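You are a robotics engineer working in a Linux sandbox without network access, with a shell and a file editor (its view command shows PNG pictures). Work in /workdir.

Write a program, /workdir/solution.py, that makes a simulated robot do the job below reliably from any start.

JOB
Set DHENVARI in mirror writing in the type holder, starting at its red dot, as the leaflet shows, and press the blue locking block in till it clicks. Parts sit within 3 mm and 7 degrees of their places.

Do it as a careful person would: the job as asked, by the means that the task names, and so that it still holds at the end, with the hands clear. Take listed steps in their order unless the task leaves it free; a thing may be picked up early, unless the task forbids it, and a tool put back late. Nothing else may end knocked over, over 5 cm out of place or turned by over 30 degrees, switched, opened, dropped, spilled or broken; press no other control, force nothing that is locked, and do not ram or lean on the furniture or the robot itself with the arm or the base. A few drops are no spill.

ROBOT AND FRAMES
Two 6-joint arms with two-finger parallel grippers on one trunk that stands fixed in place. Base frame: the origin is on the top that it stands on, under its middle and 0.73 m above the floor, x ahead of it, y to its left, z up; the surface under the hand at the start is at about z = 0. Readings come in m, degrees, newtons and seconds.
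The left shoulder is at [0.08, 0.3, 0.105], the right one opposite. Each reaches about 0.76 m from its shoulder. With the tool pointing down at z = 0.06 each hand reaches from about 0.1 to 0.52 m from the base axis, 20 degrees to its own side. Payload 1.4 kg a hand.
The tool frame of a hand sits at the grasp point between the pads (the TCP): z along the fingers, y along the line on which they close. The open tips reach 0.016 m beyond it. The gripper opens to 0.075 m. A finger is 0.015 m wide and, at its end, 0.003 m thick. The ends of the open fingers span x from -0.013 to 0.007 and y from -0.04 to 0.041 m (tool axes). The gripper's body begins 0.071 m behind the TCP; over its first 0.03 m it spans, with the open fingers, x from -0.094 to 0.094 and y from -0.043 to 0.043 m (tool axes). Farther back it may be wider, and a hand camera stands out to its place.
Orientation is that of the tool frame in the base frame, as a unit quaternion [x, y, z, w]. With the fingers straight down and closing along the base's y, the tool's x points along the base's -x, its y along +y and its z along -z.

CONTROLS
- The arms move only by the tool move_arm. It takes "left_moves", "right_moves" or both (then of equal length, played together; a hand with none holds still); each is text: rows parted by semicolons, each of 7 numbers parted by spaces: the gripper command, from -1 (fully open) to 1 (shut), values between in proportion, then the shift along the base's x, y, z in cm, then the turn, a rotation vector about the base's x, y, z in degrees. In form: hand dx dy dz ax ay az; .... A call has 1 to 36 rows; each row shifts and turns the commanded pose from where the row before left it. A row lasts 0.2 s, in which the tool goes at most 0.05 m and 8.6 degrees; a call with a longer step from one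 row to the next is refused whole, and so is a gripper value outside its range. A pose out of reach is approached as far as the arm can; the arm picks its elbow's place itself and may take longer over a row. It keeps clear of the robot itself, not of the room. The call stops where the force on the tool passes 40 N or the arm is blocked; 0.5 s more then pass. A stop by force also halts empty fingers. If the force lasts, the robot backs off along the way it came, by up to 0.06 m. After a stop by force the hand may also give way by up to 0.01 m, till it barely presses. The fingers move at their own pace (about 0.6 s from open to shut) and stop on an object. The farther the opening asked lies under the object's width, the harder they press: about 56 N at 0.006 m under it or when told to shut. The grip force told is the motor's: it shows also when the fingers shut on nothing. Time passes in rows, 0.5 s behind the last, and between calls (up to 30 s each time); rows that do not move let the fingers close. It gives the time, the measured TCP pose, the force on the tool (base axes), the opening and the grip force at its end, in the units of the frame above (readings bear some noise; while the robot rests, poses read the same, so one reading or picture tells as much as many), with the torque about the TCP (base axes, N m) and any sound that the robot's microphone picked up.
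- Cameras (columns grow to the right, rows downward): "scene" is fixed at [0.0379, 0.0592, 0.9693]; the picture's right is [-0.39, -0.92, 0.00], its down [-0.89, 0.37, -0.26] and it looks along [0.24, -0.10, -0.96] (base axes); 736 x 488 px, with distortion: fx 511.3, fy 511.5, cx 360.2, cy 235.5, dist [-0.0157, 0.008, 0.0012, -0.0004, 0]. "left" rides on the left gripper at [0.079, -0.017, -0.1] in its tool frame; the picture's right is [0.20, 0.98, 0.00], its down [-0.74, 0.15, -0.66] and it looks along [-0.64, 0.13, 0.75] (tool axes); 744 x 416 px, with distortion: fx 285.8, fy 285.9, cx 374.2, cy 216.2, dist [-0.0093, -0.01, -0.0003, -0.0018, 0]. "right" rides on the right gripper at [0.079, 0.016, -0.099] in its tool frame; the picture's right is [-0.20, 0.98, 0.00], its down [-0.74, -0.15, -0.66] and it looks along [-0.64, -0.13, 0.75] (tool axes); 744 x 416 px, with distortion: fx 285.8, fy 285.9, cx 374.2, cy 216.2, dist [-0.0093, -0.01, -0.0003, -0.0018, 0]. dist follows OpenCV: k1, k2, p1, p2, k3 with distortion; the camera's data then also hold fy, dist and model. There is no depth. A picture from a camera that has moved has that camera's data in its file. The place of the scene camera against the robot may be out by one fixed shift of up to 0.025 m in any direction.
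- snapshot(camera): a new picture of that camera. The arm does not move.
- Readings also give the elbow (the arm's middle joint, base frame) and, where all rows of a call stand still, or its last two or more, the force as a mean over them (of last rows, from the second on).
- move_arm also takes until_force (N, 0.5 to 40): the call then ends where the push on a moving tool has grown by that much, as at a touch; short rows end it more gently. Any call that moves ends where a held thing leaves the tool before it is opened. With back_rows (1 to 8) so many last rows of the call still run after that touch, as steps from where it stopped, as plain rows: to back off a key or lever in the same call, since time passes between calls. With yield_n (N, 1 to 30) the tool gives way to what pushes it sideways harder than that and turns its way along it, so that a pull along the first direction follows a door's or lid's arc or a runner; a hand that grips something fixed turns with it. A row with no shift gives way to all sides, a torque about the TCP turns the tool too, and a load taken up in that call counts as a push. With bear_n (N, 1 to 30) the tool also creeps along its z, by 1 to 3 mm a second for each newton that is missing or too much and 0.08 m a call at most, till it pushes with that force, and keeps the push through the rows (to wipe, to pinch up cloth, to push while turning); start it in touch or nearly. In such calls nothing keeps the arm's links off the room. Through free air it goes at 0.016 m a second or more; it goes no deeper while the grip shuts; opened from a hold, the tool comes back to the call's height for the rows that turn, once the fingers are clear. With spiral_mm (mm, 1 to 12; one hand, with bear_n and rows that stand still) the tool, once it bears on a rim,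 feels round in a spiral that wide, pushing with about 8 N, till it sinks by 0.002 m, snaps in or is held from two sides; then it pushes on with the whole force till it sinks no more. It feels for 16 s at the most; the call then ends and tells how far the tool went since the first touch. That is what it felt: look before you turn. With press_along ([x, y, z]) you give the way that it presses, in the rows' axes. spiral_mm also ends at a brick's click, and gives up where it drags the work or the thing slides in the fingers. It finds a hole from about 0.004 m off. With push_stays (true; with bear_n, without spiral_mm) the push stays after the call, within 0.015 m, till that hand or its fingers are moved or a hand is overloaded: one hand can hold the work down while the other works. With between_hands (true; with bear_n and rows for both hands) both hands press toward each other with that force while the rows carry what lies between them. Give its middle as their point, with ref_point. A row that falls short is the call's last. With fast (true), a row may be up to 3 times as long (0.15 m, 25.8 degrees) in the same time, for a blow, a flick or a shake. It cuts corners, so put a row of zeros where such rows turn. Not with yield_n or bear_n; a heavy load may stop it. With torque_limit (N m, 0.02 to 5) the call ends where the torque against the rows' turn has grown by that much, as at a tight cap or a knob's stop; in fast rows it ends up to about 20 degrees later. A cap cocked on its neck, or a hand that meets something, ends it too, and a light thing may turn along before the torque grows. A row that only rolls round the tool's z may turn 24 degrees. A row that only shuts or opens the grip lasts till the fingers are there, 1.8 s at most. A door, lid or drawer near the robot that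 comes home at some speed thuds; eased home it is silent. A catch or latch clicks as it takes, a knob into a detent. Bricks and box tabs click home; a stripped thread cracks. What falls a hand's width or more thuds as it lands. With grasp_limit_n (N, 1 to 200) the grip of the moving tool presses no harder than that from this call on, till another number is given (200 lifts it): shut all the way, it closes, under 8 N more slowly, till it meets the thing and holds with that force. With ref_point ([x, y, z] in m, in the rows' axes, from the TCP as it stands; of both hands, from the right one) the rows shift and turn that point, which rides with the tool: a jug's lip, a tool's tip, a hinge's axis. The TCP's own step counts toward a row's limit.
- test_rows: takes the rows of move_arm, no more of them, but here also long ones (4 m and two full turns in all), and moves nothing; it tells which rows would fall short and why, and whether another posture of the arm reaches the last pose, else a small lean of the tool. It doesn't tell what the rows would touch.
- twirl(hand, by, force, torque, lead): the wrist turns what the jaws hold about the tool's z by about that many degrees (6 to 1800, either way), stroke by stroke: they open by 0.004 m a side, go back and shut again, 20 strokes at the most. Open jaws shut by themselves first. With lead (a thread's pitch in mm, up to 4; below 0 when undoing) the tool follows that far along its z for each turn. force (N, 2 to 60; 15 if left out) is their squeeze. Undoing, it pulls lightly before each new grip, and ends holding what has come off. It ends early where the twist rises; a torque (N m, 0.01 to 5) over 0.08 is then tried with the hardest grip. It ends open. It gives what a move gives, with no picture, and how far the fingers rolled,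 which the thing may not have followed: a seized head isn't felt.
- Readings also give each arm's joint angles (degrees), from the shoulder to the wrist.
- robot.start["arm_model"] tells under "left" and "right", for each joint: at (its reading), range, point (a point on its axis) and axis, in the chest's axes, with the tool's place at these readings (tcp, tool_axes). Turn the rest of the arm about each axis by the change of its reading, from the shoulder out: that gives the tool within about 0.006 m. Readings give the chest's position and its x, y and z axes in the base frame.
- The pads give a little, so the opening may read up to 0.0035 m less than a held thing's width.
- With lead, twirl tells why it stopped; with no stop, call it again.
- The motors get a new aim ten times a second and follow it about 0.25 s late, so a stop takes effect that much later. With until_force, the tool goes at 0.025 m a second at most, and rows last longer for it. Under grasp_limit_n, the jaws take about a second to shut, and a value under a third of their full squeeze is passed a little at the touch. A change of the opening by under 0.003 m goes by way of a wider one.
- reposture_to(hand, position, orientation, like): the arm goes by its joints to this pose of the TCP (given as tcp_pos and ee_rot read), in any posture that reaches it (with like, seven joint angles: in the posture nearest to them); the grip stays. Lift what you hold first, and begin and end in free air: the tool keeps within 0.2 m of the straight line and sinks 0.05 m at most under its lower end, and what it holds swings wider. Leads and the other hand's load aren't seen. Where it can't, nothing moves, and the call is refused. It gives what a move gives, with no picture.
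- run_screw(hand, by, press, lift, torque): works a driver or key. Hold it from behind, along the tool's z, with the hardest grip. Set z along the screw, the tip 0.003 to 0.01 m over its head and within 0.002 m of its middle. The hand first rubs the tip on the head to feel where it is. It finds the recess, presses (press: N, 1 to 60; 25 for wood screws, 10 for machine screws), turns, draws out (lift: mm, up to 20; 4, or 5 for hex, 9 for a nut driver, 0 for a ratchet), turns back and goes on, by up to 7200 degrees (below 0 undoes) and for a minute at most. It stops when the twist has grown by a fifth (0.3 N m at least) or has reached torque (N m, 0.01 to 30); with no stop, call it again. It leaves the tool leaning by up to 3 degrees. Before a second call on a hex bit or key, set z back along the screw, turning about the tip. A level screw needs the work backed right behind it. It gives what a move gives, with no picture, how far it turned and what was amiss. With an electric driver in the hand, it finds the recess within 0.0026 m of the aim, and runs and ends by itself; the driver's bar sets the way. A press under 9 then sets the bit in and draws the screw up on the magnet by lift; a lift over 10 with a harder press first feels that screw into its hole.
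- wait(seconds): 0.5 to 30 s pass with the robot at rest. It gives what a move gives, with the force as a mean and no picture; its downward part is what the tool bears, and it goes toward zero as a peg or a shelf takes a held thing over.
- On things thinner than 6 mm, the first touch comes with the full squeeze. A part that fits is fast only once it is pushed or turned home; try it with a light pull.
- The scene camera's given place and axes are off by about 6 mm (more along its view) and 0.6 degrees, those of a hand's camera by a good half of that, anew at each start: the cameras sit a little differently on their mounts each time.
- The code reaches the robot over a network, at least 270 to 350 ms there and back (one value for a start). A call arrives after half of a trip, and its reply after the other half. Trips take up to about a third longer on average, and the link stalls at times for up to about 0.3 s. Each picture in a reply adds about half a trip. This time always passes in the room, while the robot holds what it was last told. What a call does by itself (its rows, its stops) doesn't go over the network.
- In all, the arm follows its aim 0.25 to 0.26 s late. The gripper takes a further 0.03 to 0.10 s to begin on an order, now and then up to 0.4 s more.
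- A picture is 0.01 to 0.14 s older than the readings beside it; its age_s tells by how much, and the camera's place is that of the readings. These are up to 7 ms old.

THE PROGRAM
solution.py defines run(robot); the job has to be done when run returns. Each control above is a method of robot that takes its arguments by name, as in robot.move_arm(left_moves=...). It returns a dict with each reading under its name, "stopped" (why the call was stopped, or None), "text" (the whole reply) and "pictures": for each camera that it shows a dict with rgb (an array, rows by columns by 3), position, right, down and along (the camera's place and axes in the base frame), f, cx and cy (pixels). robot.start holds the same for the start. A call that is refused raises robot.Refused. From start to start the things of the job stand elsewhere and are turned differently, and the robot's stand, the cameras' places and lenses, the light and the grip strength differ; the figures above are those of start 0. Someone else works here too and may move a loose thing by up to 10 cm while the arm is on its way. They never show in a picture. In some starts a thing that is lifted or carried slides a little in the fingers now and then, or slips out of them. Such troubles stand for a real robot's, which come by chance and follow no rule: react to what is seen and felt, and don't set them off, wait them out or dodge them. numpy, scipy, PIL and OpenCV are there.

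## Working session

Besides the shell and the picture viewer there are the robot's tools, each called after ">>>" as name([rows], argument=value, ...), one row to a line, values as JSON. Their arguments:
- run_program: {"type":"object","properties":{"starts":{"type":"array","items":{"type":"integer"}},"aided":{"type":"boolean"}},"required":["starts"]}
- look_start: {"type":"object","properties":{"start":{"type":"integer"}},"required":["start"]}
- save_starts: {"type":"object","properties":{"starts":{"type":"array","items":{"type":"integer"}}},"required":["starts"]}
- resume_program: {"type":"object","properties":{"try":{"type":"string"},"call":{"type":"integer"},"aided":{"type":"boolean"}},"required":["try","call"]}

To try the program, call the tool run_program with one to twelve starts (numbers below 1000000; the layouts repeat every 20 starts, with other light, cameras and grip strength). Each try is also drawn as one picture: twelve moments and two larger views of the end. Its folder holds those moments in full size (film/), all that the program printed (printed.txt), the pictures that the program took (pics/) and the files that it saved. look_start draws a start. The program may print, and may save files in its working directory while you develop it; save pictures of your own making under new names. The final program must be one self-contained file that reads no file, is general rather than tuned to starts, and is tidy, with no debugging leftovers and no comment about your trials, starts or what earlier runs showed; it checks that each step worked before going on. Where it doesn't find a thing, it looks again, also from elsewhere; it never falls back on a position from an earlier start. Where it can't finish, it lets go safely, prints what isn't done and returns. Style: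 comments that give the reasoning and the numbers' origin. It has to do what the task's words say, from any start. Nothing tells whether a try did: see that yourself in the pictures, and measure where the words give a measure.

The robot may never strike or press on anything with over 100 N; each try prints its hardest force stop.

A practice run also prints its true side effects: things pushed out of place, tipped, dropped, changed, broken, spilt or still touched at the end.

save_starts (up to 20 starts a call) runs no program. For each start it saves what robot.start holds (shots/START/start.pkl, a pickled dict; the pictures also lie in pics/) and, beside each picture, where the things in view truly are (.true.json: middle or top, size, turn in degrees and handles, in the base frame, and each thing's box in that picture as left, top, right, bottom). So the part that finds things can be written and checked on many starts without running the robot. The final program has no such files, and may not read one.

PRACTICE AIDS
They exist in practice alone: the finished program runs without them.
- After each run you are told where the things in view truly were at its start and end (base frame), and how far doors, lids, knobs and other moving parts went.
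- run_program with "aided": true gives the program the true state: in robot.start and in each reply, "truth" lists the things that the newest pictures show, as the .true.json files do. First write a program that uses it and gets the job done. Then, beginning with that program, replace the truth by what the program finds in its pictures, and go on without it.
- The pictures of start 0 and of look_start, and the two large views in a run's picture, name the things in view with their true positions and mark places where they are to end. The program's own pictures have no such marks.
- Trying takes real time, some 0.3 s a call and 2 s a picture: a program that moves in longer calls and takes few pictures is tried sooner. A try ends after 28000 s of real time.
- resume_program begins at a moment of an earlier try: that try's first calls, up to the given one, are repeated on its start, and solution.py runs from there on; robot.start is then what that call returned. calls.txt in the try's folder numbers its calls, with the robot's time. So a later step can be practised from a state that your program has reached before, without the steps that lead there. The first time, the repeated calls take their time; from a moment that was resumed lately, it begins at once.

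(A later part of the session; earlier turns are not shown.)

```bash
cd /workdir; cat src/d_parts.py
```

```text
# ------------------------------------------------------------------------------- the parts
READABLE = 0.3       # seen flatter than this cosine, a face is under 10 pixels high
GRAIN = 0.025        # a picture's noise, in the logarithm of its brightness
RELIEF = 1.4 * MM    # how far a letter stands over the dark shoulder of its slug


class Kind:
    """A sort of part. Its axes: x along the line of type, y up the letter, z out of the face."""

    def __init__(self, name, width, outlines=(), height=24, symmetric=False):
        self.name, self.symmetric = name, symmetric
        self.size = np.array([width, 20, height]) * MM
        self.relief = 0 if name == "block" else RELIEF
        # The face as a picture of 0.1 mm pixels, blurred as the cameras blur it.
        ink = np.zeros((281, 281), np.float32)
        cv2.fillPoly(ink, [np.round(np.reshape(o, (-1, 2)) * 10 + 140).astype(np.int32) for o in outlines], 1)
        self.ink = cv2.GaussianBlur(ink, (0, 0), 6)
        # Test points keep 1 mm from the face's edges, which glint.
        x, y = np.meshgrid(np.linspace(1 - width / 2, width / 2 - 1, width), np.linspace(-9, 9, 21))
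        self.face = np.stack([x.ravel(), y.ravel(), np.full(x.size, height / 2)], -1) * MM
        self.face_ink = self.ink_at(self.face)

    def ink_at(self, points):
        return sample(self.ink, points[..., :2] / MM * 10 + 140)


def oval(half_x, half_y):
    return [(half_x * np.cos(a), half_y * np.sin(a)) for a in np.arange(24) * 15 * DEG]


# Widths and mirrored letters (x, y, x, y, ... in mm), traced from pictures of the slugs.
SLUGS = {kind.name: kind for kind in [
    Kind("D", 15, [(5.8, 7.4, 0.5, 7.4, -2.3, 6.6, -4.4, 4.9, -5.6, 2.4, -5.9, 0, -5.6, -2.4, -4.4, -4.9, -2.3, -6.6,
                    0.5, -7.4, 5.8, -7.4),
                   (3.2, 4.6, -0.4, 4.3, -2.1, 3.1, -3, 1.2, -3, -1.2, -2.1, -3.1, -0.4, -4.3, 3.2, -4.6)]),
    Kind("H", 15, [(-6, 7.4, -6, -7.4, -3.2, -7.4, -3.2, -1.4, 3.2, -1.4, 3.2, -7.4, 6, -7.4, 6, 7.4, 3.2, 7.4,
                    3.2, 1.4, -3.2, 1.4, -3.2, 7.4)], symmetric=True),
    Kind("E", 13, [(-4.8, 7.4, -4.8, 4.6, 1.6, 4.6, 1.6, 1.35, -4.4, 1.35, -4.4, -1.35, 1.6, -1.35, 1.6, -4.6,
                    -4.8, -4.6, -4.8, -7.4, 4.8, -7.4, 4.8, 7.4)]),
    Kind("N", 15, [(6.3, 7.4, 3.7, 7.4, -3.6, -2.4, -3.6, 7.4, -6.3, 7.4, -6.3, -7.4, -3.7, -7.4, 3.6, 2.4,
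                    3.6, -7.4, 6.3, -7.4)], symmetric=True),
    Kind("V", 14, [(-5.6, 7.4, -0.5, -7.4, 0.5, -7.4, 5.6, 7.4, 2.9, 7.4, 0, -1.2, -2.9, 7.4)]),
    Kind("A", 16, [(-1, 7.4, -6.5, -7.4, -3.8, -7.4, -2.1, -3.4, 2.1, -3.4, 3.8, -7.4, 6.5, -7.4, 1, 7.4),
                   (0, 2.4, -1.1, -0.6, 1.1, -0.6)]),
    Kind("R", 14, [(5.3, 7.4, 0, 7.3, -2.3, 5.6, -3, 2.7, -1.6, -0.7, -5.5, -7.4, -2.4, -7.4, 1.6, -1.6, 2.6, -1.6,
                    2.6, -7.4, 5.3, -7.4), (2.6, 4.7, 0.7, 4.5, -0.1, 3.1, 0.7, 1.7, 2.6, 1.3)]),
    Kind("I", 8, [(-1.5, 7.4, -1.5, -7.4, 1.5, -7.4, 1.5, 7.4)], symmetric=True),
    Kind("O", 16, [oval(6.7, 7.4), oval(3.9, 4.4)], symmetric=True),
    Kind("S", 13, [(-3.9, 6.6, -4.7, 5.7, -4.5, 2.8, -0.4, 4.6, 1.1, 4.3, 1.7, 3.5, 0.7, 2.2, -4, -0.5, -5.1, -3.1,
                    -4.4, -5.3, -3.3, -6.4, -0.5, -7.3, 1.9, -7.3, 3.9, -6.6, 4.7, -5.7, 4.5, -2.8, 0.4, -4.6,
                    -1.1, -4.3, -1.7, -3.5, -0.7, -2.2, 4, 0.5, 5.1, 3.1, 4.4, 5.3, 3.3, 6.4, 0.5, 7.3, -1.9, 7.3)],
         symmetric=True)]}
BLOCK = Kind("block", 18, height=21, symmetric=True)
UNREAD = [Kind("?", 8), Kind("?", 14)]   # slugs whose letter has not been seen yet
FACE_UP, FACE_DOWN = np.eye(3), rot([np.pi, 0, 0])
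RESTS = [FACE_UP, rot([0, 90 * DEG, 0]), rot([90 * DEG, 0, 0])]   # the ways for a plain box to rest


class Part:
    """A part as last seen. The distance of that sighting tells how exact it is."""

    def __init__(self, kind, pose, distance=np.inf):
        self.kind, self.pose, self.distance = kind, pose, distance
        # One picture tells a letter that stands face up on level ground; all else takes several.
        self.sure = kind.name in SLUGS and self.upright() and not over_holder(pose.p)
        self.shy = False   # whether it has failed to show in the hand's shadow although it was there

    def corners(self):
        return self.pose.apply(corners(self.kind.size))

    def upright(self):
        return self.pose.R[2, 2] > 0.9

    def leaning(self):
        return np.abs(self.pose.R[2]).max() < np.cos(12 * DEG)

    def both_ways(self):
        return [Part(self.kind, self.pose * Pose(R=turn), self.distance) for turn in (FACE_UP, FACE_DOWN)]


def half_height(kind, R):
    return np.abs(R[..., 2, :]) @ kind.size / 2


def settled(R):
    """The axes of a box that has dropped onto its face that was nearest to level."""
    return levelling(max([*R.T, *-R.T], key=lambda axis: axis[2]), UP) @ R


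def over_holder(points):
    return (np.abs(points[..., :2]) < HOLDER_HALF).all(-1)


def depth_in_board(points):
    x, y = points[..., 0], np.abs(points[..., 1])
    return np.minimum(np.minimum(x - BOARD_X[0], BOARD_X[1] - x), BOARD_HALF_Y - y)


def ground(points):
    """Height of the surface that would bear a part at these places."""
    x, y = points[..., 0], np.abs(points[..., 1])
    return np.select([(np.abs(x) < 3 * MM) & (y < SLOT_HALF[1]), over_holder(points), depth_in_board(points) > -3 * MM],
                     [SLOT_FLOOR, HOLDER_TOP, BOARD_TOP], 0.0)


def behind_holder(points, eye):
    """Whether the holder's top hides these points."""
    below = HOLDER_TOP - points[..., 2:]
    crossing = points + (eye - points) * below / (eye[2] - points[..., 2:])
    return (below[..., 0] > 2 * MM) & over_holder(crossing) & (np.abs(crossing[..., :2]) > SLOT_HALF).any(-1)


LEVELS = (0.0, BOARD_TOP, SLOT_FLOOR, HOLDER_TOP)
# A box's twelve edges: the signs of their two faces, and five points on each (in sizes).
EDGE_FACES = np.array([e for e in itertools.product((-1, 0, 1), repeat=3) if e.count(0) == 1])
EDGE_POINTS = EDGE_FACES[:, None] / 2 + (EDGE_FACES == 0)[:, None] * np.linspace(-0.38, 0.38, 5)[:, None]
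SLIDE_AND_TURN = np.array([[MM, 0, 0, 0, 0, 0], [0, MM, 0, 0, 0, 0], [0, 0, 0, 0, 0, 5 * DEG]])


def letter_patterns():
    """Every letter at every 10 degrees on a common grid of 1 mm: the ink and the face's area."""
    x, y = np.meshgrid(*[np.arange(-10, 11) * MM] * 2)
    grid = np.stack([x.ravel(), y.ravel(), np.zeros(x.size)], -1)
    names = [(kind, rot_z(step * 10 * DEG)) for kind in SLUGS.values() for step in range(36)]
    area = np.array([(np.abs(grid @ R) < kind.size / 2 - 0.4 * MM).all(-1) for kind, R in names], np.float32)
    ink = np.array([kind.ink_at(grid @ R) for kind, R in names])
    ink = (ink - (ink * area).sum(1, keepdims=True) / area.sum(1, keepdims=True)) * area
    return names, ink / norm(ink)[:, None], area


PATTERN_NAMES, PATTERN_INK, PATTERN_AREA = letter_patterns()


def refine(finders, kind, pose, freedoms=SLIDE_AND_TURN, steps=(1, 0.5, 0.25, 0.12), cost=None):
    """Climbs to the best score in these pictures by ever smaller steps: score and part."""
    moves = np.array(list(itertools.product((0, -1, 1), repeat=len(freedoms)))) @ freedoms
    for step in steps:
        for _ in range(5):
            p = pose.p + step * moves[:, :3]
            R = Rotation.from_rotvec(step * moves[:, 3:]).as_matrix() @ pose.R
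            scores = sum(finder.score(kind, p, R) for finder in finders) - (cost(p, R) if cost else 0)
            best = np.argmax(scores)
            pose = Pose(p[best], R[best])
            if best == 0:
                break
    return scores[best], Part(kind, pose, min(norm(pose.p - finder.view.pose.p) for finder in finders))


def best_fit(finders, guesses):
    """Refines each guess (kind, pose) roughly and the best one fully."""
    _, part = max((refine(finders, *guess, steps=(1, 0.5)) for guess in guesses), key=lambda fit: fit[0])
    return refine(finders, part.kind, part.pose, steps=(0.25, 0.12))[1]


def plain_box(finders, pixel, kinds, rests):
    """The best box near this pixel of the first picture, judged by its edges alone, or None."""
    span = np.arange(-len(finders), len(finders) + 1) * 3 * MM
    shifts = np.array([(x, y, 0) for x in span for y in span])
    guesses = []
    for level, kind, rest in itertools.product(LEVELS, kinds, rests):
        centres = finders[0].view.on_plane(pixel, level + half_height(kind, rest)) + shifts
        if (ground(centres) == level).any():
            R = np.repeat([rot_z(step * 15 * DEG) @ rest for step in range(12)], len(shifts), 0)
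            p = np.tile(centres, (12, 1))
            scores = sum(finder.outline_score(kind, p, R, reach=2.5) for finder in finders)
            guesses += [(scores[i], kind, Pose(p[i], R[i])) for i in np.argsort(-scores)[:3]]
    guesses = [guess[1:] for guess in sorted(guesses, key=lambda guess: -guess[0])[:6 * len(finders)]]
    return best_fit(finders, guesses) if guesses else None


def leaning_box(finders, near, kinds):
    """The best box near a place, however it is turned: many random guesses, the best bred ever closer."""
    random, fits = np.random.default_rng(0), []
    for kind in kinds:
        p, turns = near + random.normal(0, 1, (6000, 3)) * (4, 4, 6) * MM, Rotation.random(6000, random)
        for spread in np.geomspace(1, 0.08, 9):
            scores = sum(finder.outline_score(kind, p, turns.as_matrix(), 1.2 + 1.5 * spread) for finder in finders)
            best = np.argsort(-scores)[:int(4 + 40 * spread)].repeat(40)
            steps = random.normal(0, spread, (len(best), 6)) * (np.arange(len(best)) % 40 > 0)[:, None]
            p, turns = p[best] + steps[:, :3] * 2 * MM, Rotation.from_rotvec(steps[:, 3:] * 12 * DEG) * turns[best]
        box = Part(kind, Pose(p[0], turns[0].as_matrix()))
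        fits.append((kind, box.pose if box.leaning() else Pose(box.pose.p, settled(box.pose.R))))
    return best_fit(finders, fits)


def likeliest_box(finders, part):
    """The box that these pictures from several sides show about where a part was seen, or None."""
    def quality(box):
        return np.median([finder.scores(box)[1] for finder in finders]) if box else 0

    kinds = [BLOCK] if part.kind is BLOCK else UNREAD
    # A millimetre cannot be seen, so on the board the block is taken to stand unless it is clearly low.
    rests = RESTS[:2] if part.kind is BLOCK and depth_in_board(part.pose.p) > 0 else RESTS
    level = plain_box(finders, finders[0].view.project(part.pose.p), kinds, rests)
    free = leaning_box(finders, part.pose.p, kinds)
    # A part scores 0.5 to 0.8 and a reflection up to 0.35. More freedom gains up to 0.17 by itself.
    if quality(free) > max(0.48, quality(level) + (0.05 if free.leaning() else 0.2)):
        return free
    return level if quality(level) > 0.42 else None


def read_letter(finders, box, kinds):
    """The slug in this box: one of these kinds if its letter shows, else unread, its likelier end as the face."""
    # Each picture's pose is a millimetre or two off, so the letter may be that far from its place.
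    shifts = np.array(list(itertools.product(np.arange(-3, 4) * 0.6 * MM, repeat=2)))
    guesses = []
    for kind, turn in itertools.product(kinds, Rotation.create_group("O").as_matrix()):
        R = box.pose.R @ turn
        pose = Pose(box.pose.p + (half_height(kind, R) - half_height(box.kind, box.pose.R)) * UP, R)
        # Edges alone now and then mix up sides that differ by 4 to 6 mm, and a glint is like an I.
        misfit = np.abs(np.abs(turn) @ kind.size - box.kind.size).max() / MM
        if misfit < 6.5:
            p, R = pose.p + shifts @ R[:, :2].T, np.tile(R, (len(shifts), 1, 1))
            match = max(finder.letter_score(kind, p, R).max() for finder in finders)
            guesses.append((match - 0.08 * (misfit > 3) - 0.07 * (kind.name == "I"), Part(kind, pose, box.distance)))
    if not guesses:
        return box
    match, part = max(guesses, key=lambda guess: guess[0])
    log("letter", part.kind.name, round(match, 2), part.pose.p / MM, part.pose.R[:, 2], [("%.2f %.2f %.2f" % (finder.facing(part.pose), *finder.scores(part))) for finder in finders])
    if match > 0.82:   # plain faces reach 0.7 with what they mirror
        return refine(finders, part.kind, part.pose)[1] if part.upright() else part

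    def likelihood(end):
        if max(finder.facing(end.pose) for finder in finders) < READABLE:
            return 0.75   # an end that nobody saw is likelier than one that could not be read
        matches = [match for match, guess in guesses if guess.pose.R[:, 2] @ end.pose.R[:, 2] > 0.9]
        return max(matches, default=0) - end.upright()

    return max(box.both_ways(), key=likelihood)


class PartFinder:
    """Finds and measures parts in one picture whose camera pose is known."""

    def __init__(self, view):
        self.view = view
        self.colour = cv2.GaussianBlur(view.log_colour(), (0, 0), 0.7)
        self.light = np.log(cv2.GaussianBlur(view.rgb.astype(np.float32).mean(-1), (0, 0), 0.6) + 40)
        # The board is grey, so its red-to-blue ratio is the picture's colour cast.
        warmth = self.colour[..., 0] - self.colour[..., 2]
        board = np.stack(np.meshgrid(np.linspace(*BOARD_X, 30), np.linspace(-1, 1, 80) * BOARD_HALF_Y, BOARD_TOP), -1)
        board = board[view.sees(board) & (ground(board) == BOARD_TOP)]
        cast = np.median(sample(warmth, view.project(board))) if len(board) > 20 else 0
        warmth -= cast
        # In that logarithmic ratio brass lies at 0.4 to 1.2, the block at -0.7 to -1.2 and
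        # bare steel above -0.3. The handle is told from brass by its lack of green.
        redness = self.colour[..., 0] - self.colour[..., 1]
        self.brass = np.clip((warmth - 0.1) / 0.3, 0, 1) * (redness < 0.2 + 0.25 * warmth)
        # In the hand's shadow the block is nearly black, and only a smaller offset keeps its hue.
        red, green, blue = np.moveaxis(cv2.GaussianBlur(view.log_colour(4), (0, 0), 0.9), -1, 0)
        cold = np.maximum(-warmth, np.minimum(blue - red, 2 * (blue - green)) + cast - 0.15)
        self.blue = np.clip((cold - 0.25) / 0.4, 0, 1)

    def outline_score(self, kind, p, R, reach=1.2):
        """For each pose, how well the box's edges lie on the picture's (0 to 1)."""
        view = self.view
        eye = np.einsum("nji,nj->ni", R, view.pose.p - p)
        facing = (eye[:, None] * EDGE_FACES > kind.size / 2).sum(-1)   # 1: outline, 2: inner edge
        body = EDGE_POINTS * (kind.size - kind.relief * UP) - kind.relief / 2 * UP
        points = p[:, None, None] + body @ R.transpose(0, 2, 1)[:, None]
        pixels = view.project(points)
        along = pixels[:, :, -1] - pixels[:, :, 0]
        length = norm(along) + 1e-6
        normal = along[..., ::-1] * (1, -1) / length[..., None]
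        normal *= np.sign((normal * (pixels[:, :, 2] - view.project(p)[:, None])).sum(-1, keepdims=True))
        step = reach * normal[:, :, None]
        contrast = ((sample(self.colour, pixels + step) - sample(self.colour, pixels - step)) ** 2).mean(-1)
        stuff = self.blue if kind is BLOCK else self.brass
        filled = sample(stuff, pixels - 1.5 * step) - sample(stuff, pixels + 1.5 * step)
        inside = ((pixels > 2) & (pixels < np.array(self.light.shape[::-1]) - 3)).all(-1)
        visible = sample(view.free, pixels + step) * inside * ~behind_holder(points, view.pose.p) * length[..., None]
        edges, rim = visible * (facing > 0)[..., None], visible * (facing == 1)[..., None]
        # A contrast of 0.25 counts half; the added pixels make a mostly hidden box score low.
        return (0.6 * (edges * contrast / (contrast + 0.25 ** 2)).sum((1, 2)) / (edges.sum((1, 2)) + 30)
                + 0.4 * (rim * filled).sum((1, 2)) / (rim.sum((1, 2)) + 30))

    def facing(self, pose):
        """The cosine of the angle under which a part's face is seen."""
        toward = self.view.pose.p - pose.p
        return pose.R[:, 2] @ toward / norm(toward)

    def letter_score(self, kind, p, R):
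        """For each pose, the correlation of the face with the letter (0 if mostly hidden)."""
        if kind.name not in SLUGS or self.facing(Pose(p[0], R[0])) < READABLE:
            return np.zeros(len(p))
        points = p[:, None] + kind.face @ R.transpose(0, 2, 1)
        # A slanted ray that misses the letter's top meets its flank, the shoulder or what lies behind.
        ray = (p[0] - self.view.pose.p) @ R[0]
        below = kind.face + kind.relief * ray / max(-ray[2], 0.3 * norm(ray))
        flank = kind.ink_at(below)
        shown = np.maximum(kind.face_ink, 0.6 * flank)
        on_slug = (np.abs(below) < kind.size / 2 - 0.9 * MM)[:, :2].all(-1) | (kind.face_ink > 0.8)
        if R[0, 2, 2] < 0.5:   # the flanks of a lying letter catch the light from above, and are left out
            on_slug &= flank < kind.face_ink + 0.3
        visible = self.view.sees(points, 1)
        weight = visible * on_slug * 1.0
        # The hand's shadow often lies across the face, so a slope is taken off with the mean.
        slope = weight[..., None] * (kind.face / kind.face[-1])
        inverse = np.linalg.inv(slope.transpose(0, 2, 1) @ slope + 1e-3 * np.eye(3))
        light, ink = [values * weight - (slope @ inverse @ ((values * weight)[:, None] @ slope).transpose(0, 2, 1))[..., 0]
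                      for values in (sample(self.light, self.view.project(points)), shown)]
        match = (light * ink).sum(1) / (np.sqrt((light ** 2).sum(1) + GRAIN ** 2 * weight.sum(1)) * norm(ink) + 1e-6)
        return match * min(visible[0].mean() / 0.7, 1)   # alike for all, or poses would flee from the fingers

    def score(self, kind, p, R):
        # An I fits a stroke of most other letters too, so its match counts for less.
        return self.outline_score(kind, p, R) + (1.7 if kind.name == "I" else 2) * self.letter_score(kind, p, R)

    def scores(self, part):
        """The letter's and the outline's score of one part."""
        arguments = (part.kind, part.pose.p[None], part.pose.R[None])
        return self.letter_score(*arguments)[0], self.outline_score(*arguments)[0]

    def shows(self, part):
        """Whether the picture bears out a part that is expected there."""
        letter, outline = self.scores(part)
        if part.kind.name in SLUGS and part.upright() and self.facing(part.pose) > READABLE + 0.15:
            return letter > 0.8 or (letter > 0.65 and outline > 0.55)
        return outline > 0.45

    def standing_slug(self, blob):
        """The best match for a slug that stands face up in this blob of pixels, or None."""
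        outline = cv2.convexHull(blob.astype(np.int32))
        covered = cv2.fillConvexPoly(np.zeros_like(self.light), outline, 1)
        cv2.polylines(covered, [outline], True, 1, 7)
        guesses = []
        for level in LEVELS:
            # Seen from any side, a point low inside the slug lies behind brass.
            spots = self.view.on_plane(outline[:, 0], level + 7 * MM)
            low, high = spots.min(0), spots.max(0)
            if norm(high - low) > 0.25:
                continue
            x, y = np.meshgrid(*[np.arange(low[i] - 13 * MM, high[i] + 14 * MM, MM) for i in (0, 1)])
            plane = np.stack([x, y, np.full(x.shape, level + 24 * MM)], -1)
            centres = plane[10:-10, 10:-10] - 12 * MM * UP
            possible = (ground(centres) == level) & (sample(covered, self.view.project(centres - 5 * MM * UP)) > 0)
            if not possible.any():
                continue
            windows = np.lib.stride_tricks.sliding_window_view(sample(self.light, self.view.project(plane)), (21, 21))
            light, centres = windows[possible].reshape(-1, 441) - np.mean(self.light), centres[possible]
            area = PATTERN_AREA.sum(1)
            spread = light ** 2 @ PATTERN_AREA.T - (light @ PATTERN_AREA.T) ** 2 / area
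            match = light @ PATTERN_INK.T / np.sqrt(np.maximum(spread, 0) + GRAIN ** 2 * area)
            for first in range(0, len(PATTERN_NAMES), 36):
                place, turn = np.unravel_index(np.argmax(match[:, first:first + 36]), (len(match), 36))
                kind, R = PATTERN_NAMES[first + turn]
                guesses.append((match[place, first + turn], kind, Pose(centres[place], R)))
        guesses = [guess[1:] for guess in sorted(guesses, key=lambda guess: -guess[0])[:4] if guess[0] > 0.6]
        return best_fit([self], guesses) if guesses else None

    def blobs(self, mask):
        """Pixels of each patch that is about as large as a part and lies in front of the rail."""
        mask = cv2.morphologyEx(mask.astype(np.uint8), cv2.MORPH_CLOSE, np.ones((5, 5)))
        count, labels, stats, centres = cv2.connectedComponentsWithStats(mask)
        for i in range(1, count):
            spot = self.view.on_plane(centres[i], BOARD_TOP + 12 * MM)
            distance = norm(spot - self.view.pose.p)
            area = stats[i, cv2.CC_STAT_AREA] * (distance / self.view.focal[0] / MM) ** 2
            if distance < 0.3 and spot[0] < RAIL_X + 15 * MM and area > 45 and stats[i, cv2.CC_STAT_AREA] > 80:
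                yield np.argwhere(labels == i)[:, ::-1].astype(float)

    def find_all(self, known=()):
        """Every part in the picture besides the known ones."""
        search = self.view.at(self.view.pose)
        search.free = self.view.free.copy()
        # The rail, the leaflet behind it, the board's sides and the handle have colours like brass.
        coloured = np.argwhere(np.maximum(self.brass, self.blue) > 0.5)
        if len(coloured) == 0:
            return []
        table, low, high = (self.view.on_plane(coloured[:, ::-1], height) for height in (0, BOARD_TOP, RAIL_TOP))
        behind = np.maximum(low[:, 0], high[:, 0]) > RAIL_X - 1.5 * MM
        side = (depth_in_board(table) > -1.5 * MM) & (depth_in_board(low) < 1.5 * MM)
        middle = (low + high) / 2
        handle = (np.abs(middle[:, 1]) < 13 * MM) & (np.abs(middle[:, 0] - 0.09) < 0.045)
        search.free[tuple(coloured[behind | side | handle].T)] = 0
        found = []
        if all(part.kind is not BLOCK for part in known):
            boxes = [plain_box([self], blob.mean(0), [BLOCK], RESTS) for blob in self.blobs(self.blue * search.free > 0.5)]
            found = [box for box in boxes if self.plausible(box)]
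        for part in known:
            search.hide(part.corners(), 3)
        for _ in range(3):   # parts that overlap in the picture come off one at a time
            new = [self.slug_in(blob) for blob in self.blobs(self.brass * search.free > 0.5)]
            new = [part for part in new if part and all(norm(part.pose.p - old.pose.p) > 7 * MM for old in found)]
            for part in new:
                search.hide(part.corners(), 3)
            found += new
            if not new:
                break
        return found

    def plausible(self, box):
        """Edges alone tell little, so such a box has to be wholly in view. In the slot it may lean, and fit worse."""
        return (box is not None and self.scores(box)[1] > (0.4 if over_holder(box.pose.p) else 0.6)
                and self.view.sees(box.pose.apply(corners(box.kind.size + 4 * MM))).all())

    def slug_in(self, blob):
        part = self.standing_slug(blob)
        if part:
            letter, outline = self.scores(part)
            # Half a letter can pass for another, and any stroke for an I.
            stroke = part.kind.name == "I"
            whole = self.view.sees(part.pose.apply(part.kind.face * (2.5 if stroke else 1.15, 1.1, 1))).all()
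            if letter > 0.82 and outline > (0.45 if stroke else 0.3 if letter < 0.93 else 0.1):
                return part if whole else None
        box = plain_box([self], blob.mean(0), UNREAD, RESTS)
        return box if self.plausible(box) else None
```

```bash
cd /workdir; cat src/e_plan.py src/f_move.py
```

```text
# ------------------------------------------------------------------------------- planning
FULLY_OPEN = 75 * MM
HOVER = 66 * MM                           # height of the lowest point in transit: 18 mm over the set type
PAD = np.array([-1.5, 0, 9]) * MM         # middle of the pads' gripping end, in tool axes
SHALLOW_TIPS = HOLDER_TOP - SLOT_FLOOR + 3 * MM   # tips this high on a part stay clear of the holder
STEEPEST = 42 * DEG                       # beyond this tilt the gripper's body would meet the table
TYPE_AXES = rot_z(-90 * DEG)              # letters stand up toward the handle
SPOTS = np.array([(x, y * 0.05, 0) for x in (-0.125, -0.065, -0.02, 0.025, 0.07) for y in range(-6, 7)])


def finger_section(z):
    return [np.interp(-z, -FINGER_SECTIONS[:, 0], column) for column in FINGER_SECTIONS.T[1:]]


def gripper_points():
    """Points on the shut gripper (tool axes), the side each opens to, and the room each needs."""
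    rows = []
    for z in np.array([16, 12, 8, 4, 0, -5, -11, -18, -26, -35, -44, -54, -66]) * MM:
        x0, x1, thick = finger_section(z)
        count = min(int((x1 - x0) / (4.5 * MM)) + 2, 7)
        rows += [(x, side * y, z, side, max(-z, 0) / 15)
                 for x in np.linspace(x0, x1, count) for y in (0, thick) for side in (-1, 1)]
    # Out of the cameras' sight, each finger has a heel that is the first to meet the table.
    rows += [(x * MM, side * y * MM, z * MM, side, 3 * MM) for x, z in ((-96, -52), (-72, -42))
             for y in (0, 14, 27) for side in (-1, 1)]
    across = np.linspace(-46, 46, 7) * MM
    rows += [(x * MM, y, -68 * MM, 0, 4 * MM) for x in (-94, -75, -55, -30, 5) for y in across]
    rows += [(x * MM, y, z * MM, 0, 4 * MM) for x, z in ((94, -85), (62, -80), (100, -110), (-94, -105), (-90, -170))
             for y in across]
    rows = np.array(rows)
    return rows[:, :3], rows[:, 3:4] * (0, 0.5, 0), rows[:, 4]


GRIPPER_POINTS, GRIPPER_SIDES, GRIPPER_ROOM = gripper_points()
PAD_OUTLINE = np.array([(x, 0, z) for z in np.arange(-15, 17) * MM for x in finger_section(z)[:2]])


def lowest_point(R, held=None):
    """Height of the lowest point of the gripper and its load over the TCP."""
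    points = GRIPPER_POINTS if held is None else np.vstack([GRIPPER_POINTS, held.corners()])
    return (points @ R[2]).min()


def lowest_fingertip(R):
    return (GRIPPER_POINTS[GRIPPER_POINTS[:, 2] > 0] @ R[2]).min()


def hovering(tool, held=None):
    return Pose((*tool.p[:2], HOVER - lowest_point(tool.R, held)), tool.R)


class Room:
    """Boxes that the gripper must keep out of; their sizes include the room to be left."""

    def __init__(self, robot_frame, parts):
        def upright(x, y, top, room):
            return Pose((np.mean(x), np.mean(y), 0)), np.array([np.ptp(x), np.ptp(y), 2 * top]) / 2 + room

        boxes = [upright((-1, 1), (-1, 1), 0, 1 * MM),
                 upright(BOARD_X, (-BOARD_HALF_Y, BOARD_HALF_Y), BOARD_TOP, 1.4 * MM),
                 upright(*np.outer(HOLDER_HALF, (-1, 1)), SLOT_FLOOR, 1.4 * MM),
                 upright((0.04, 0.132), (-0.011, 0.011), HOLDER_TOP, 2 * MM),
                 upright((RAIL_X, BOARD_X[1]), (-BOARD_HALF_Y, BOARD_HALF_Y), RAIL_TOP, 2 * MM),
                 # The leaflet leans back by 27 degrees from behind the rail; cloths lie beside it.
                 (Pose((BOARD_X[1], 0, 0), rot([0, 25 * DEG, 0])) * Pose((0.5, 0, 0)), (0.5, 1, 1))]
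        (outer_x, outer_y), (inner_x, inner_y) = HOLDER_HALF, SLOT_HALF
        for side in (-1, 1):   # the holder's four walls round the slot
            boxes += [upright((side * inner_x, side * outer_x), (-outer_y, outer_y), HOLDER_TOP, 1.4 * MM),
                      upright((-outer_x, outer_x), (side * inner_y, side * outer_y), HOLDER_TOP, 1.4 * MM)]
        # The scene camera's mast and the arms' own feet.
        boxes += [(robot_frame * Pose(place), (half, half, 0.3))
                  for place, half in (((0.015, 0, 0), 0.052), ((0.05, 0.3, 0), 0.065), ((0.05, -0.3, 0), 0.065))]
        boxes += [(part.pose, part.kind.size / 2 + 2.5 * MM) for part in parts]
        self.parts = list(parts)
        self.centres = np.array([pose.p for pose, _ in boxes])
        self.axes = np.array([pose.R for pose, _ in boxes])
        self.halves = np.array([half for _, half in boxes])

    def distances(self, points):
        """Each point's distance from the nearest box (negative inside one)."""
        beyond = np.abs((points - self.centres[:, None]) @ self.axes) - self.halves[:, None]
        return (norm(np.maximum(beyond, 0)) + np.minimum(beyond.max(-1), 0)).min(0)

    def clearance(self, tool, jaws):
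        return (self.distances(tool.apply(GRIPPER_POINTS + jaws * GRIPPER_SIDES)) - GRIPPER_ROOM).min()

    def free_spots(self):
        """Level places to put a part down on, well apart from the other parts."""
        spots = SPOTS + ground(SPOTS)[:, None] * UP
        ring = np.array([rot_z(step * 45 * DEG)[:, 0] for step in range(8)]) * 22 * MM
        level = (ground(spots[:, None] + ring) == spots[:, 2:]).all(1) & (spots[:, 2] <= BOARD_TOP)
        return [spot for spot in spots[level] if all(norm((part.pose.p - spot)[:2]) > 45 * MM for part in self.parts)]


class Grasp:
    """One way for an arm to hold a part."""

    def __init__(self, arm, part, tool, tilt):
        self.arm, self.tool, self.tilt = arm, tool, tilt
        self.held = Part(part.kind, tool.inverse() * part.pose)
        self.axis = np.argmax(np.abs(self.held.pose.R[1]))   # the part's axis that the jaws close along
        self.width = part.kind.size[self.axis]
        self.span = np.ptp(self.held.corners()[:, 1])        # more than the width if the grasp is skew
        self.jaws = self.span + 14 * MM
        self.for_slot = self.axis == 1 and part.upright() and abs(tilt) < 35 * DEG
        self.goal = None   # the (spot, yaw, tilt) to put the part down with; None for the slot
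        self.lean = 1      # toward which of the slot's walls the part will lean

    @classmethod
    def square(cls, arm, part, axis, side, tilt):
        """The grasp with the jaws along one of the part's level axes."""
        kind, pose = part.kind, part.pose
        closing = side * pose.R[:, axis]
        R = pointing_down(np.arctan2(-closing[0], closing[1]), tilt)
        foot, p = pose.p[2] - half_height(kind, pose.R), pose.p - R @ PAD
        p[2] = max(p[2], foot + 2.5 * MM - lowest_fingertip(R))
        if cls(arm, part, Pose(p, R), tilt).for_slot:
            # No finger may stand out beyond the side (+x) that is to meet the slug before it.
            p[2] = foot + SHALLOW_TIPS - lowest_fingertip(R)
            fingers = PAD_OUTLINE @ R.T + p - pose.p
            fingers = fingers[fingers[:, 2] < foot + 24.5 * MM - pose.p[2]] @ pose.R[:, 0]
            beyond = fingers.max() - kind.size[0] / 2 + (2 if kind is BLOCK else 0.5) * MM
            p -= np.clip(beyond, 0, kind.size[0] / 2 + 2 * MM) * pose.R[:, 0]   # but the pads must stay on it
        return cls(arm, part, Pose(p, R), tilt)

    def toward(self, goal):
        other = copy.copy(self)
        other.goal = goal
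        return other

    def style(self):
        """What tells this grasp from the others of the same part."""
        return (self.arm.hand, self.held.kind.name, *np.round(self.held.pose.R.ravel(), 1))

    def trouble(self, room, tool, spare):
        """How awkward it is to have the part at this tool pose, or None if it cannot be done."""
        margin = self.arm.margin(tool)
        if margin < spare or self.arm.margin(hovering(tool, self.held)) < spare:
            return None
        for play, cost in ((14 * MM, 0), (8 * MM, 3)):
            if room.clearance(tool, self.span + play) > 0:
                return cost + max(1 - margin / (12 * DEG), 0), self.span + play
        return None

    def reaches_slot(self, place):
        """Whether the arm can go through all of the seating; chooses the side to lean to."""
        def margin(lean):
            poses = [seating_pose(self.held, place, *step) for step in
                     ((-3 * lean, 8, 0, 6 * lean), (14 * lean, 8, -2, 6 * lean), (0, -14, 0, 0, 3), (0, 0, -30))]
            return min(self.arm.margin(pose) for pose in poses + [hovering(poses[0], self.held)])

        if not self.for_slot:
            return False
        self.lean = 1 if margin(1) > min(margin(-1), 10 * DEG) else -1
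        return margin(self.lean) > 4 * DEG


def seating_pose(held, place, x, y, z, across=0.0, along=0.0):
    """The tool's pose with the part's foot so many mm from its place, its top leaning by degrees to +x and +y."""
    foot = Pose(-held.kind.size[2] / 2 * UP)
    R = rot(np.array([-along, across, 0]) * DEG) @ TYPE_AXES
    return Pose(place + foot.p + np.array([x, y, z]) * MM, R) * (held.pose * foot).inverse()


def put_pose(held, spot, yaw, tilt):
    """The tool's pose that has the held part on the spot."""
    R = pointing_down(yaw, tilt)
    return Pose(spot + half_height(held.kind, R @ held.pose.R) * UP - R @ held.pose.p, R)


def plan_move(arms, room, part, place, failed):
    """The first move on the best way to get a part into the slot at place (None: just face up).

    A hand rolls only 236 degrees, and each arm reaches only some of the slot, so a part may
    have to be put down and taken anew. A lying part is stood up by taking it with the hand
    tilted one way and putting it down tilted the other. Returns the grasp, or None if there is
    no way. Grasps count as the more awkward the more often their style is listed in failed."""
    queue, order, done = [], itertools.count(), set()
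    kind, spots = part.kind, room.free_spots()

    def push(cost, step, *arguments):
        heapq.heappush(queue, (cost, next(order), step, arguments))

    def rest(cost, pose, first):
        if place is None and pose.R[2, 2] > 0.9:
            return first
        for arm, axis, side, tilt in itertools.product(arms, range(3), (1, -1), (0, 14, -14, 27, -27, 41, -41)):
            if abs(pose.R[2, axis]) < 0.5:
                push(cost + abs(tilt) / 14, take, pose, (arm, axis, side, tilt * DEG), first)

    def take(cost, pose, choice, first):
        arm, axis, side, tilt = choice
        key = (arm.hand, axis, side, tilt, *np.round(pose.R[2]))
        if key in done:
            return None
        grasp = Grasp.square(arm, Part(kind, pose), axis, side, tilt)
        trouble = grasp.trouble(room, grasp.tool, (8 if first else 4) * DEG)
        if trouble:
            done.add(key)
            cost, grasp.jaws = cost + trouble[0] + 4 * failed.count(grasp.style()) ** 2, trouble[1]
            if place is not None and grasp.reaches_slot(place):
                push(cost, lambda _: first or grasp)
            # Every further move is one more chance to drop the part, so it counts the most.
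            tilts = [tilt] + ([tilt - np.sign(tilt) * 90 * DEG] if abs(tilt) > 35 * DEG else [])
            for spot, step, new_tilt in itertools.product(spots, range(12), tilts):
                way = norm(spot - pose.p) + norm(spot[:2] - (-0.05, 0))
                push(cost + 10 + 3 * way, put, grasp, (spot, step * 30 * DEG, new_tilt), first)

    def put(cost, grasp, goal, first):
        spot, yaw, tilt = goal
        pose = put_pose(grasp.held, spot, yaw, tilt) * grasp.held.pose
        key = (*spot, *np.round(pose.R.ravel(), 1))
        # A part let go a few degrees short of upright drops onto its foot.
        goal = (spot, yaw, np.clip(tilt, -STEEPEST, STEEPEST))
        trouble = key not in done and grasp.trouble(room, put_pose(grasp.held, *goal), 8 * DEG)
        if trouble:
            done.add(key)
            push(cost + trouble[0], rest, pose, first or grasp.toward(goal))

    for turn in range(1 + kind.symmetric):
        push(0, rest, part.pose * Pose(R=rot_z(turn * np.pi)), None)
    while queue and queue[0][0] < 70:
        cost, _, step, arguments = heapq.heappop(queue)
        result = step(cost, *arguments)
        if result:
            return result
    return None


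def plan_aside(room, grasp, near):
    """The nearest free place for a held part, the same way up as it was taken: (spot, yaw, tilt), or None."""
    for spot in sorted(room.free_spots(), key=lambda spot: norm(spot - near) + norm(spot[:2] - (-0.05, 0)) / 2):
        goals = [(spot, step * 30 * DEG, grasp.tilt) for step in range(12)]
        troubles = [grasp.trouble(room, put_pose(grasp.held, *goal), 8 * DEG) or (np.inf,) for goal in goals]
        if min(troubles)[0] < 1:
            return goals[troubles.index(min(troubles))]
    return None


def plan_rescue(arms, room, part, failed):
    """Gets a part out of the way or out of a tight corner with any grasp at all, even a skew one."""
    points = part.corners()
    flattest = part.pose.R[:, np.argmin(np.abs(part.pose.R[2]))]
    options = []
    # How many mm the tips reach below the part's top, and at what cost. A leaning part is pointed at the top.
    depths = {17: 0, 13: 0.6, 9: 1.5} if part.leaning() else {10: 0, 5: 1.7}
    for arm, step, tilt, aside, depth in itertools.product(arms, range(36), (0, -14, 14, -27, 27, -38), (0, -4, 4), depths):
        R = pointing_down(np.arctan2(flattest[1], flattest[0]) + step * 10 * DEG, tilt * DEG)
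        tool = Pose(part.pose.p - R @ PAD + np.cross(R[:, 1], UP) * aside * MM, R)
        tool.p[2] = max(points[:, 2].max() - depth * MM, points[:, 2].min() + 2.5 * MM) - lowest_fingertip(R)
        grasp = Grasp(arm, part, tool, tilt * DEG)
        skew = np.arccos(min(abs(grasp.held.pose.R[1, grasp.axis]), 1)) / DEG
        if min(arm.margin(tool), arm.margin(hovering(tool, grasp.held))) > 4 * DEG:
            grasp.jaws = grasp.span + 7 * MM
            free = min(room.clearance(tool, grasp.jaws) / MM, 2)
            if free > -2:
                cost = skew / 25 + abs(aside) / 5 + abs(tilt) / 100 + depths[depth] + failed.count(grasp.style()) - free
                options.append((cost, grasp))
    for _, grasp in sorted(options, key=lambda option: option[0])[:10]:
        goal = plan_aside(room, grasp, part.pose.p)
        if goal:
            return grasp.toward(goal)
    return None


# ------------------------------------------------------------------------------- moving
class Setback(Exception):
    """A step did not turn out as it should; the part is looked for and tried again."""


class NoWay(Setback):
    """An arm cannot get to a pose, and has not set out for it."""


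# The joints' friction holds the arm up to 0.7 degrees short of its aim. A dying shake about
# the aim (degrees, times a weight for each joint) leaves it within about 0.5 mm instead.
SHAKE = np.outer([1.6, -1.4, 1.2, -1.0, 0.8, -0.6, 0.4, 0], [0.5, 1, -1, 0.8, 0.7, 0.7]) * DEG


class Arm:
    """One arm: keeps track of what it was told, moves it and tells where it truly is."""

    def __init__(self, robot, hand):
        self.robot, self.hand = robot, hand
        self.model = ArmModel(robot.start, hand)
        self.touch_up = Pose()       # what the latest picture adds to the calibrated model
        self.jaws = FULLY_OPEN       # the opening asked for
        self.held = None             # the part between the fingers, in tool axes
        self.droop = np.zeros(6)     # how far from its aim the arm comes to rest
        self.aim_unsure = False      # after a stop, it is not known how far the rows got
        self.clicked = False         # whether the last thing heard was a catch taking, not letting go
        self.read(robot.start)
        self.aim = self.home = self.q

    def read(self, reply):
        turn = Rotation.from_quat(reply[self.hand + "_ee_rot"]).as_matrix()
        self.q = self.model.solve(Pose(reply[self.hand + "_tcp_pos"], turn))
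        self.opening = reply[self.hand + "_opening"]
        self.force = reply[self.hand + "_wrist_force"][2]
        for sound in re.findall("snap|click|pop", str(reply.get("heard"))):
            self.clicked = sound != "pop"

    def lost_hold(self):
        return self.opening < self.held.kind.size.min() - 3.5 * MM

    def pose(self):
        return self.touch_up * self.model.true_pose(self.q)

    def pose_at(self, aim):
        return self.touch_up * self.model.true_pose(aim + self.droop)

    def aimed_pose(self):
        return self.pose_at(self.aim)

    def margin(self, pose):
        return self.model.margin(self.model.true_solve(pose, with_sag=False))

    def joints(self, pose):
        q = self.model.true_solve(self.touch_up.inverse() * pose)
        if self.model.margin(q) < -1 * DEG:
            raise NoWay(f"the {self.hand} arm cannot reach a pose")
        return q - self.droop

    def line(self, *legs):
        """Joint angles along straight legs, each given as (tool pose, rows)."""
        path, start = [], self.aimed_pose()
        for end, rows in legs:
            twist = end.minus(start)
            rows = max(rows, int(norm(twist[:3]) / 0.025 + 1), int(norm(twist[3:]) / (5 * DEG) + 1))
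            path += [self.joints(start.moved(twist * (row + 1) / rows)) for row in range(rows)]
            start = end
        return path

    def play(self, path, settle=0.0, **options):
        """Moves through the joint angles, a row each, then shakes with that strength."""
        path = list(path) + (list(path[-1] + settle * SHAKE) if settle else [])
        low, high = self.model.range.T   # an aim beyond a stop would be cut short unnoticed
        path = [np.clip(q, low + 0.2 * DEG, high - 0.2 * DEG) for q in path]
        for first in range(0, len(path), 36):
            poses = [self.model.read_pose(q) for q in [self.aim] + path[first:first + 36]]
            steps = np.array([after.minus(before) for before, after in zip(poses, poses[1:])])
            if norm(steps[:, :3]).max() > 0.048 or norm(steps[:, 3:]).max() > 8.4 * DEG:
                options["fast"] = True
            rows = np.c_[np.full(len(steps), 1 - 2 * self.jaws / FULLY_OPEN), steps[:, :3] * 100, steps[:, 3:] / DEG]
            text = ";".join(" ".join(f"{value:.4f}" for value in row) for row in rows)
            try:
                reply = self.robot.move_arm(**{self.hand + "_moves": text}, **options)
            except self.robot.Refused as refusal:
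                raise Setback(f"a move was refused: {refusal}") from refusal
            self.read(reply)
            self.aim = path[first:first + 36][-1]
            log("play", self.hand, len(rows), "t", reply["clock"], "tcp", self.pose().p * 1e3, "off", self.pose().minus(self.aimed_pose()) / np.r_[[MM] * 3, [DEG] * 3], "F", reply[self.hand + "_wrist_force"], "op", self.opening, reply["stopped"] or "")
            if reply["stopped"]:
                self.aim, self.aim_unsure = self.q - self.droop, True
                raise Setback(f"the {self.hand} arm was stopped: {reply['stopped']}")
            if self.held and self.lost_hold():
                raise Setback("it has slipped out of the fingers")
        if settle >= 1 and self.aim_unsure:
            self.aim, self.aim_unsure = self.q - self.droop, False
        elif settle >= 1:
            self.droop += 0.6 * (self.q - self.aim - self.droop)

    def move(self, *legs, **options):
        self.play(self.line(*legs), **options)

    def set_jaws(self, opening):
        """Asks for an opening, and gives the one that is reached."""
        self.jaws = min(opening, FULLY_OPEN)
        self.play([self.aim])
        return self.opening

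    def rising(self):
        """The way straight up to the height of transit."""
        here = self.aimed_pose()
        over = hovering(here, self.held)
        rise = over.p[2] - here.p[2]
        return self.line((here.shifted(0.2 * rise * UP), 1), (over, 2), (over, 1)) if rise > 4 * MM else []

    def arc(self, start, end, inward, upward):
        """Joint angles from one posture to another, no lower than the height of transit; or None."""
        twist = self.model.read_pose(end).minus(self.model.read_pose(start))
        # Up to 60 mm or 18 degrees a row, with a gentle start and end.
        way = norm(twist[:3]) + 2 * abs(inward) + 2 * upward
        rows = int(1.5 * max(way / 0.055, np.abs(end - start).sum() / (22 * DEG))) + 2
        foot = self.model.true_base().apply(self.model.points[0])
        path = []
        for share in (1 - np.cos(np.linspace(0, np.pi, rows + 1)[1:-1])) / 2:
            pose = self.pose_at(start + share * (end - start))
            toward = (foot - pose.p) * (1, 1, 0)
            pose.p[2] = max(pose.p[2], hovering(pose, self.held).p[2])
            pose.p += np.sin(np.pi * share) * (inward * toward / norm(toward) + upward * UP)
            q = self.model.true_solve(self.touch_up.inverse() * pose)
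            if q is None:
                return None
            path.append(np.clip(q - self.droop, *self.model.range.T))
        return path + [end]

    def freest_way(self, start, end, room):
        """The arc between two postures that keeps the clearest of things, or None if all would touch."""
        def clearance(q):
            pose = self.pose_at(q)
            free = room.clearance(pose, self.jaws)
            return min(free, room.distances(pose.apply(self.held.corners())).min()) if self.held else free

        # No way can be asked to be freer than its ends are.
        enough = min(clearance(start), clearance(end), 12 * MM)
        best, best_free = None, min(enough - 2 * MM, -2 * MM)
        for bulge in ((0, 0), (0.04, 0), (-0.04, 0), (0, 0.04), (0.08, 0), (-0.08, 0), (0.06, 0.06), (0.13, 0)):
            path = self.arc(start, end, *bulge)
            free = min(map(clearance, path)) if path else -np.inf
            if free > best_free + MM:
                best, best_free = path, free
            if best_free > enough - 2 * MM:
                break
        return best

    def travel(self, goal, room, jaws=None):
        """Rises, then goes to a pose at or over the height of transit, if need be by way of the home posture."""
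        if self.aim_unsure:
            self.play(self.rising() or [self.aim], settle=1)
        if jaws is not None:
            self.play(self.rising())   # the fingers open only once they are clear of everything
            self.jaws = min(jaws, FULLY_OPEN)
        path = self.rising()
        start, end = path[-1] if path else self.aim, self.joints(goal)
        legs = [self.freest_way(start, end, room)]
        if not all(legs):
            legs = [self.freest_way(start, self.home, room), self.freest_way(self.home, end, room)]
        if not all(legs):
            raise NoWay(f"the {self.hand} arm has no free way")
        self.play(sum(legs, path))
```

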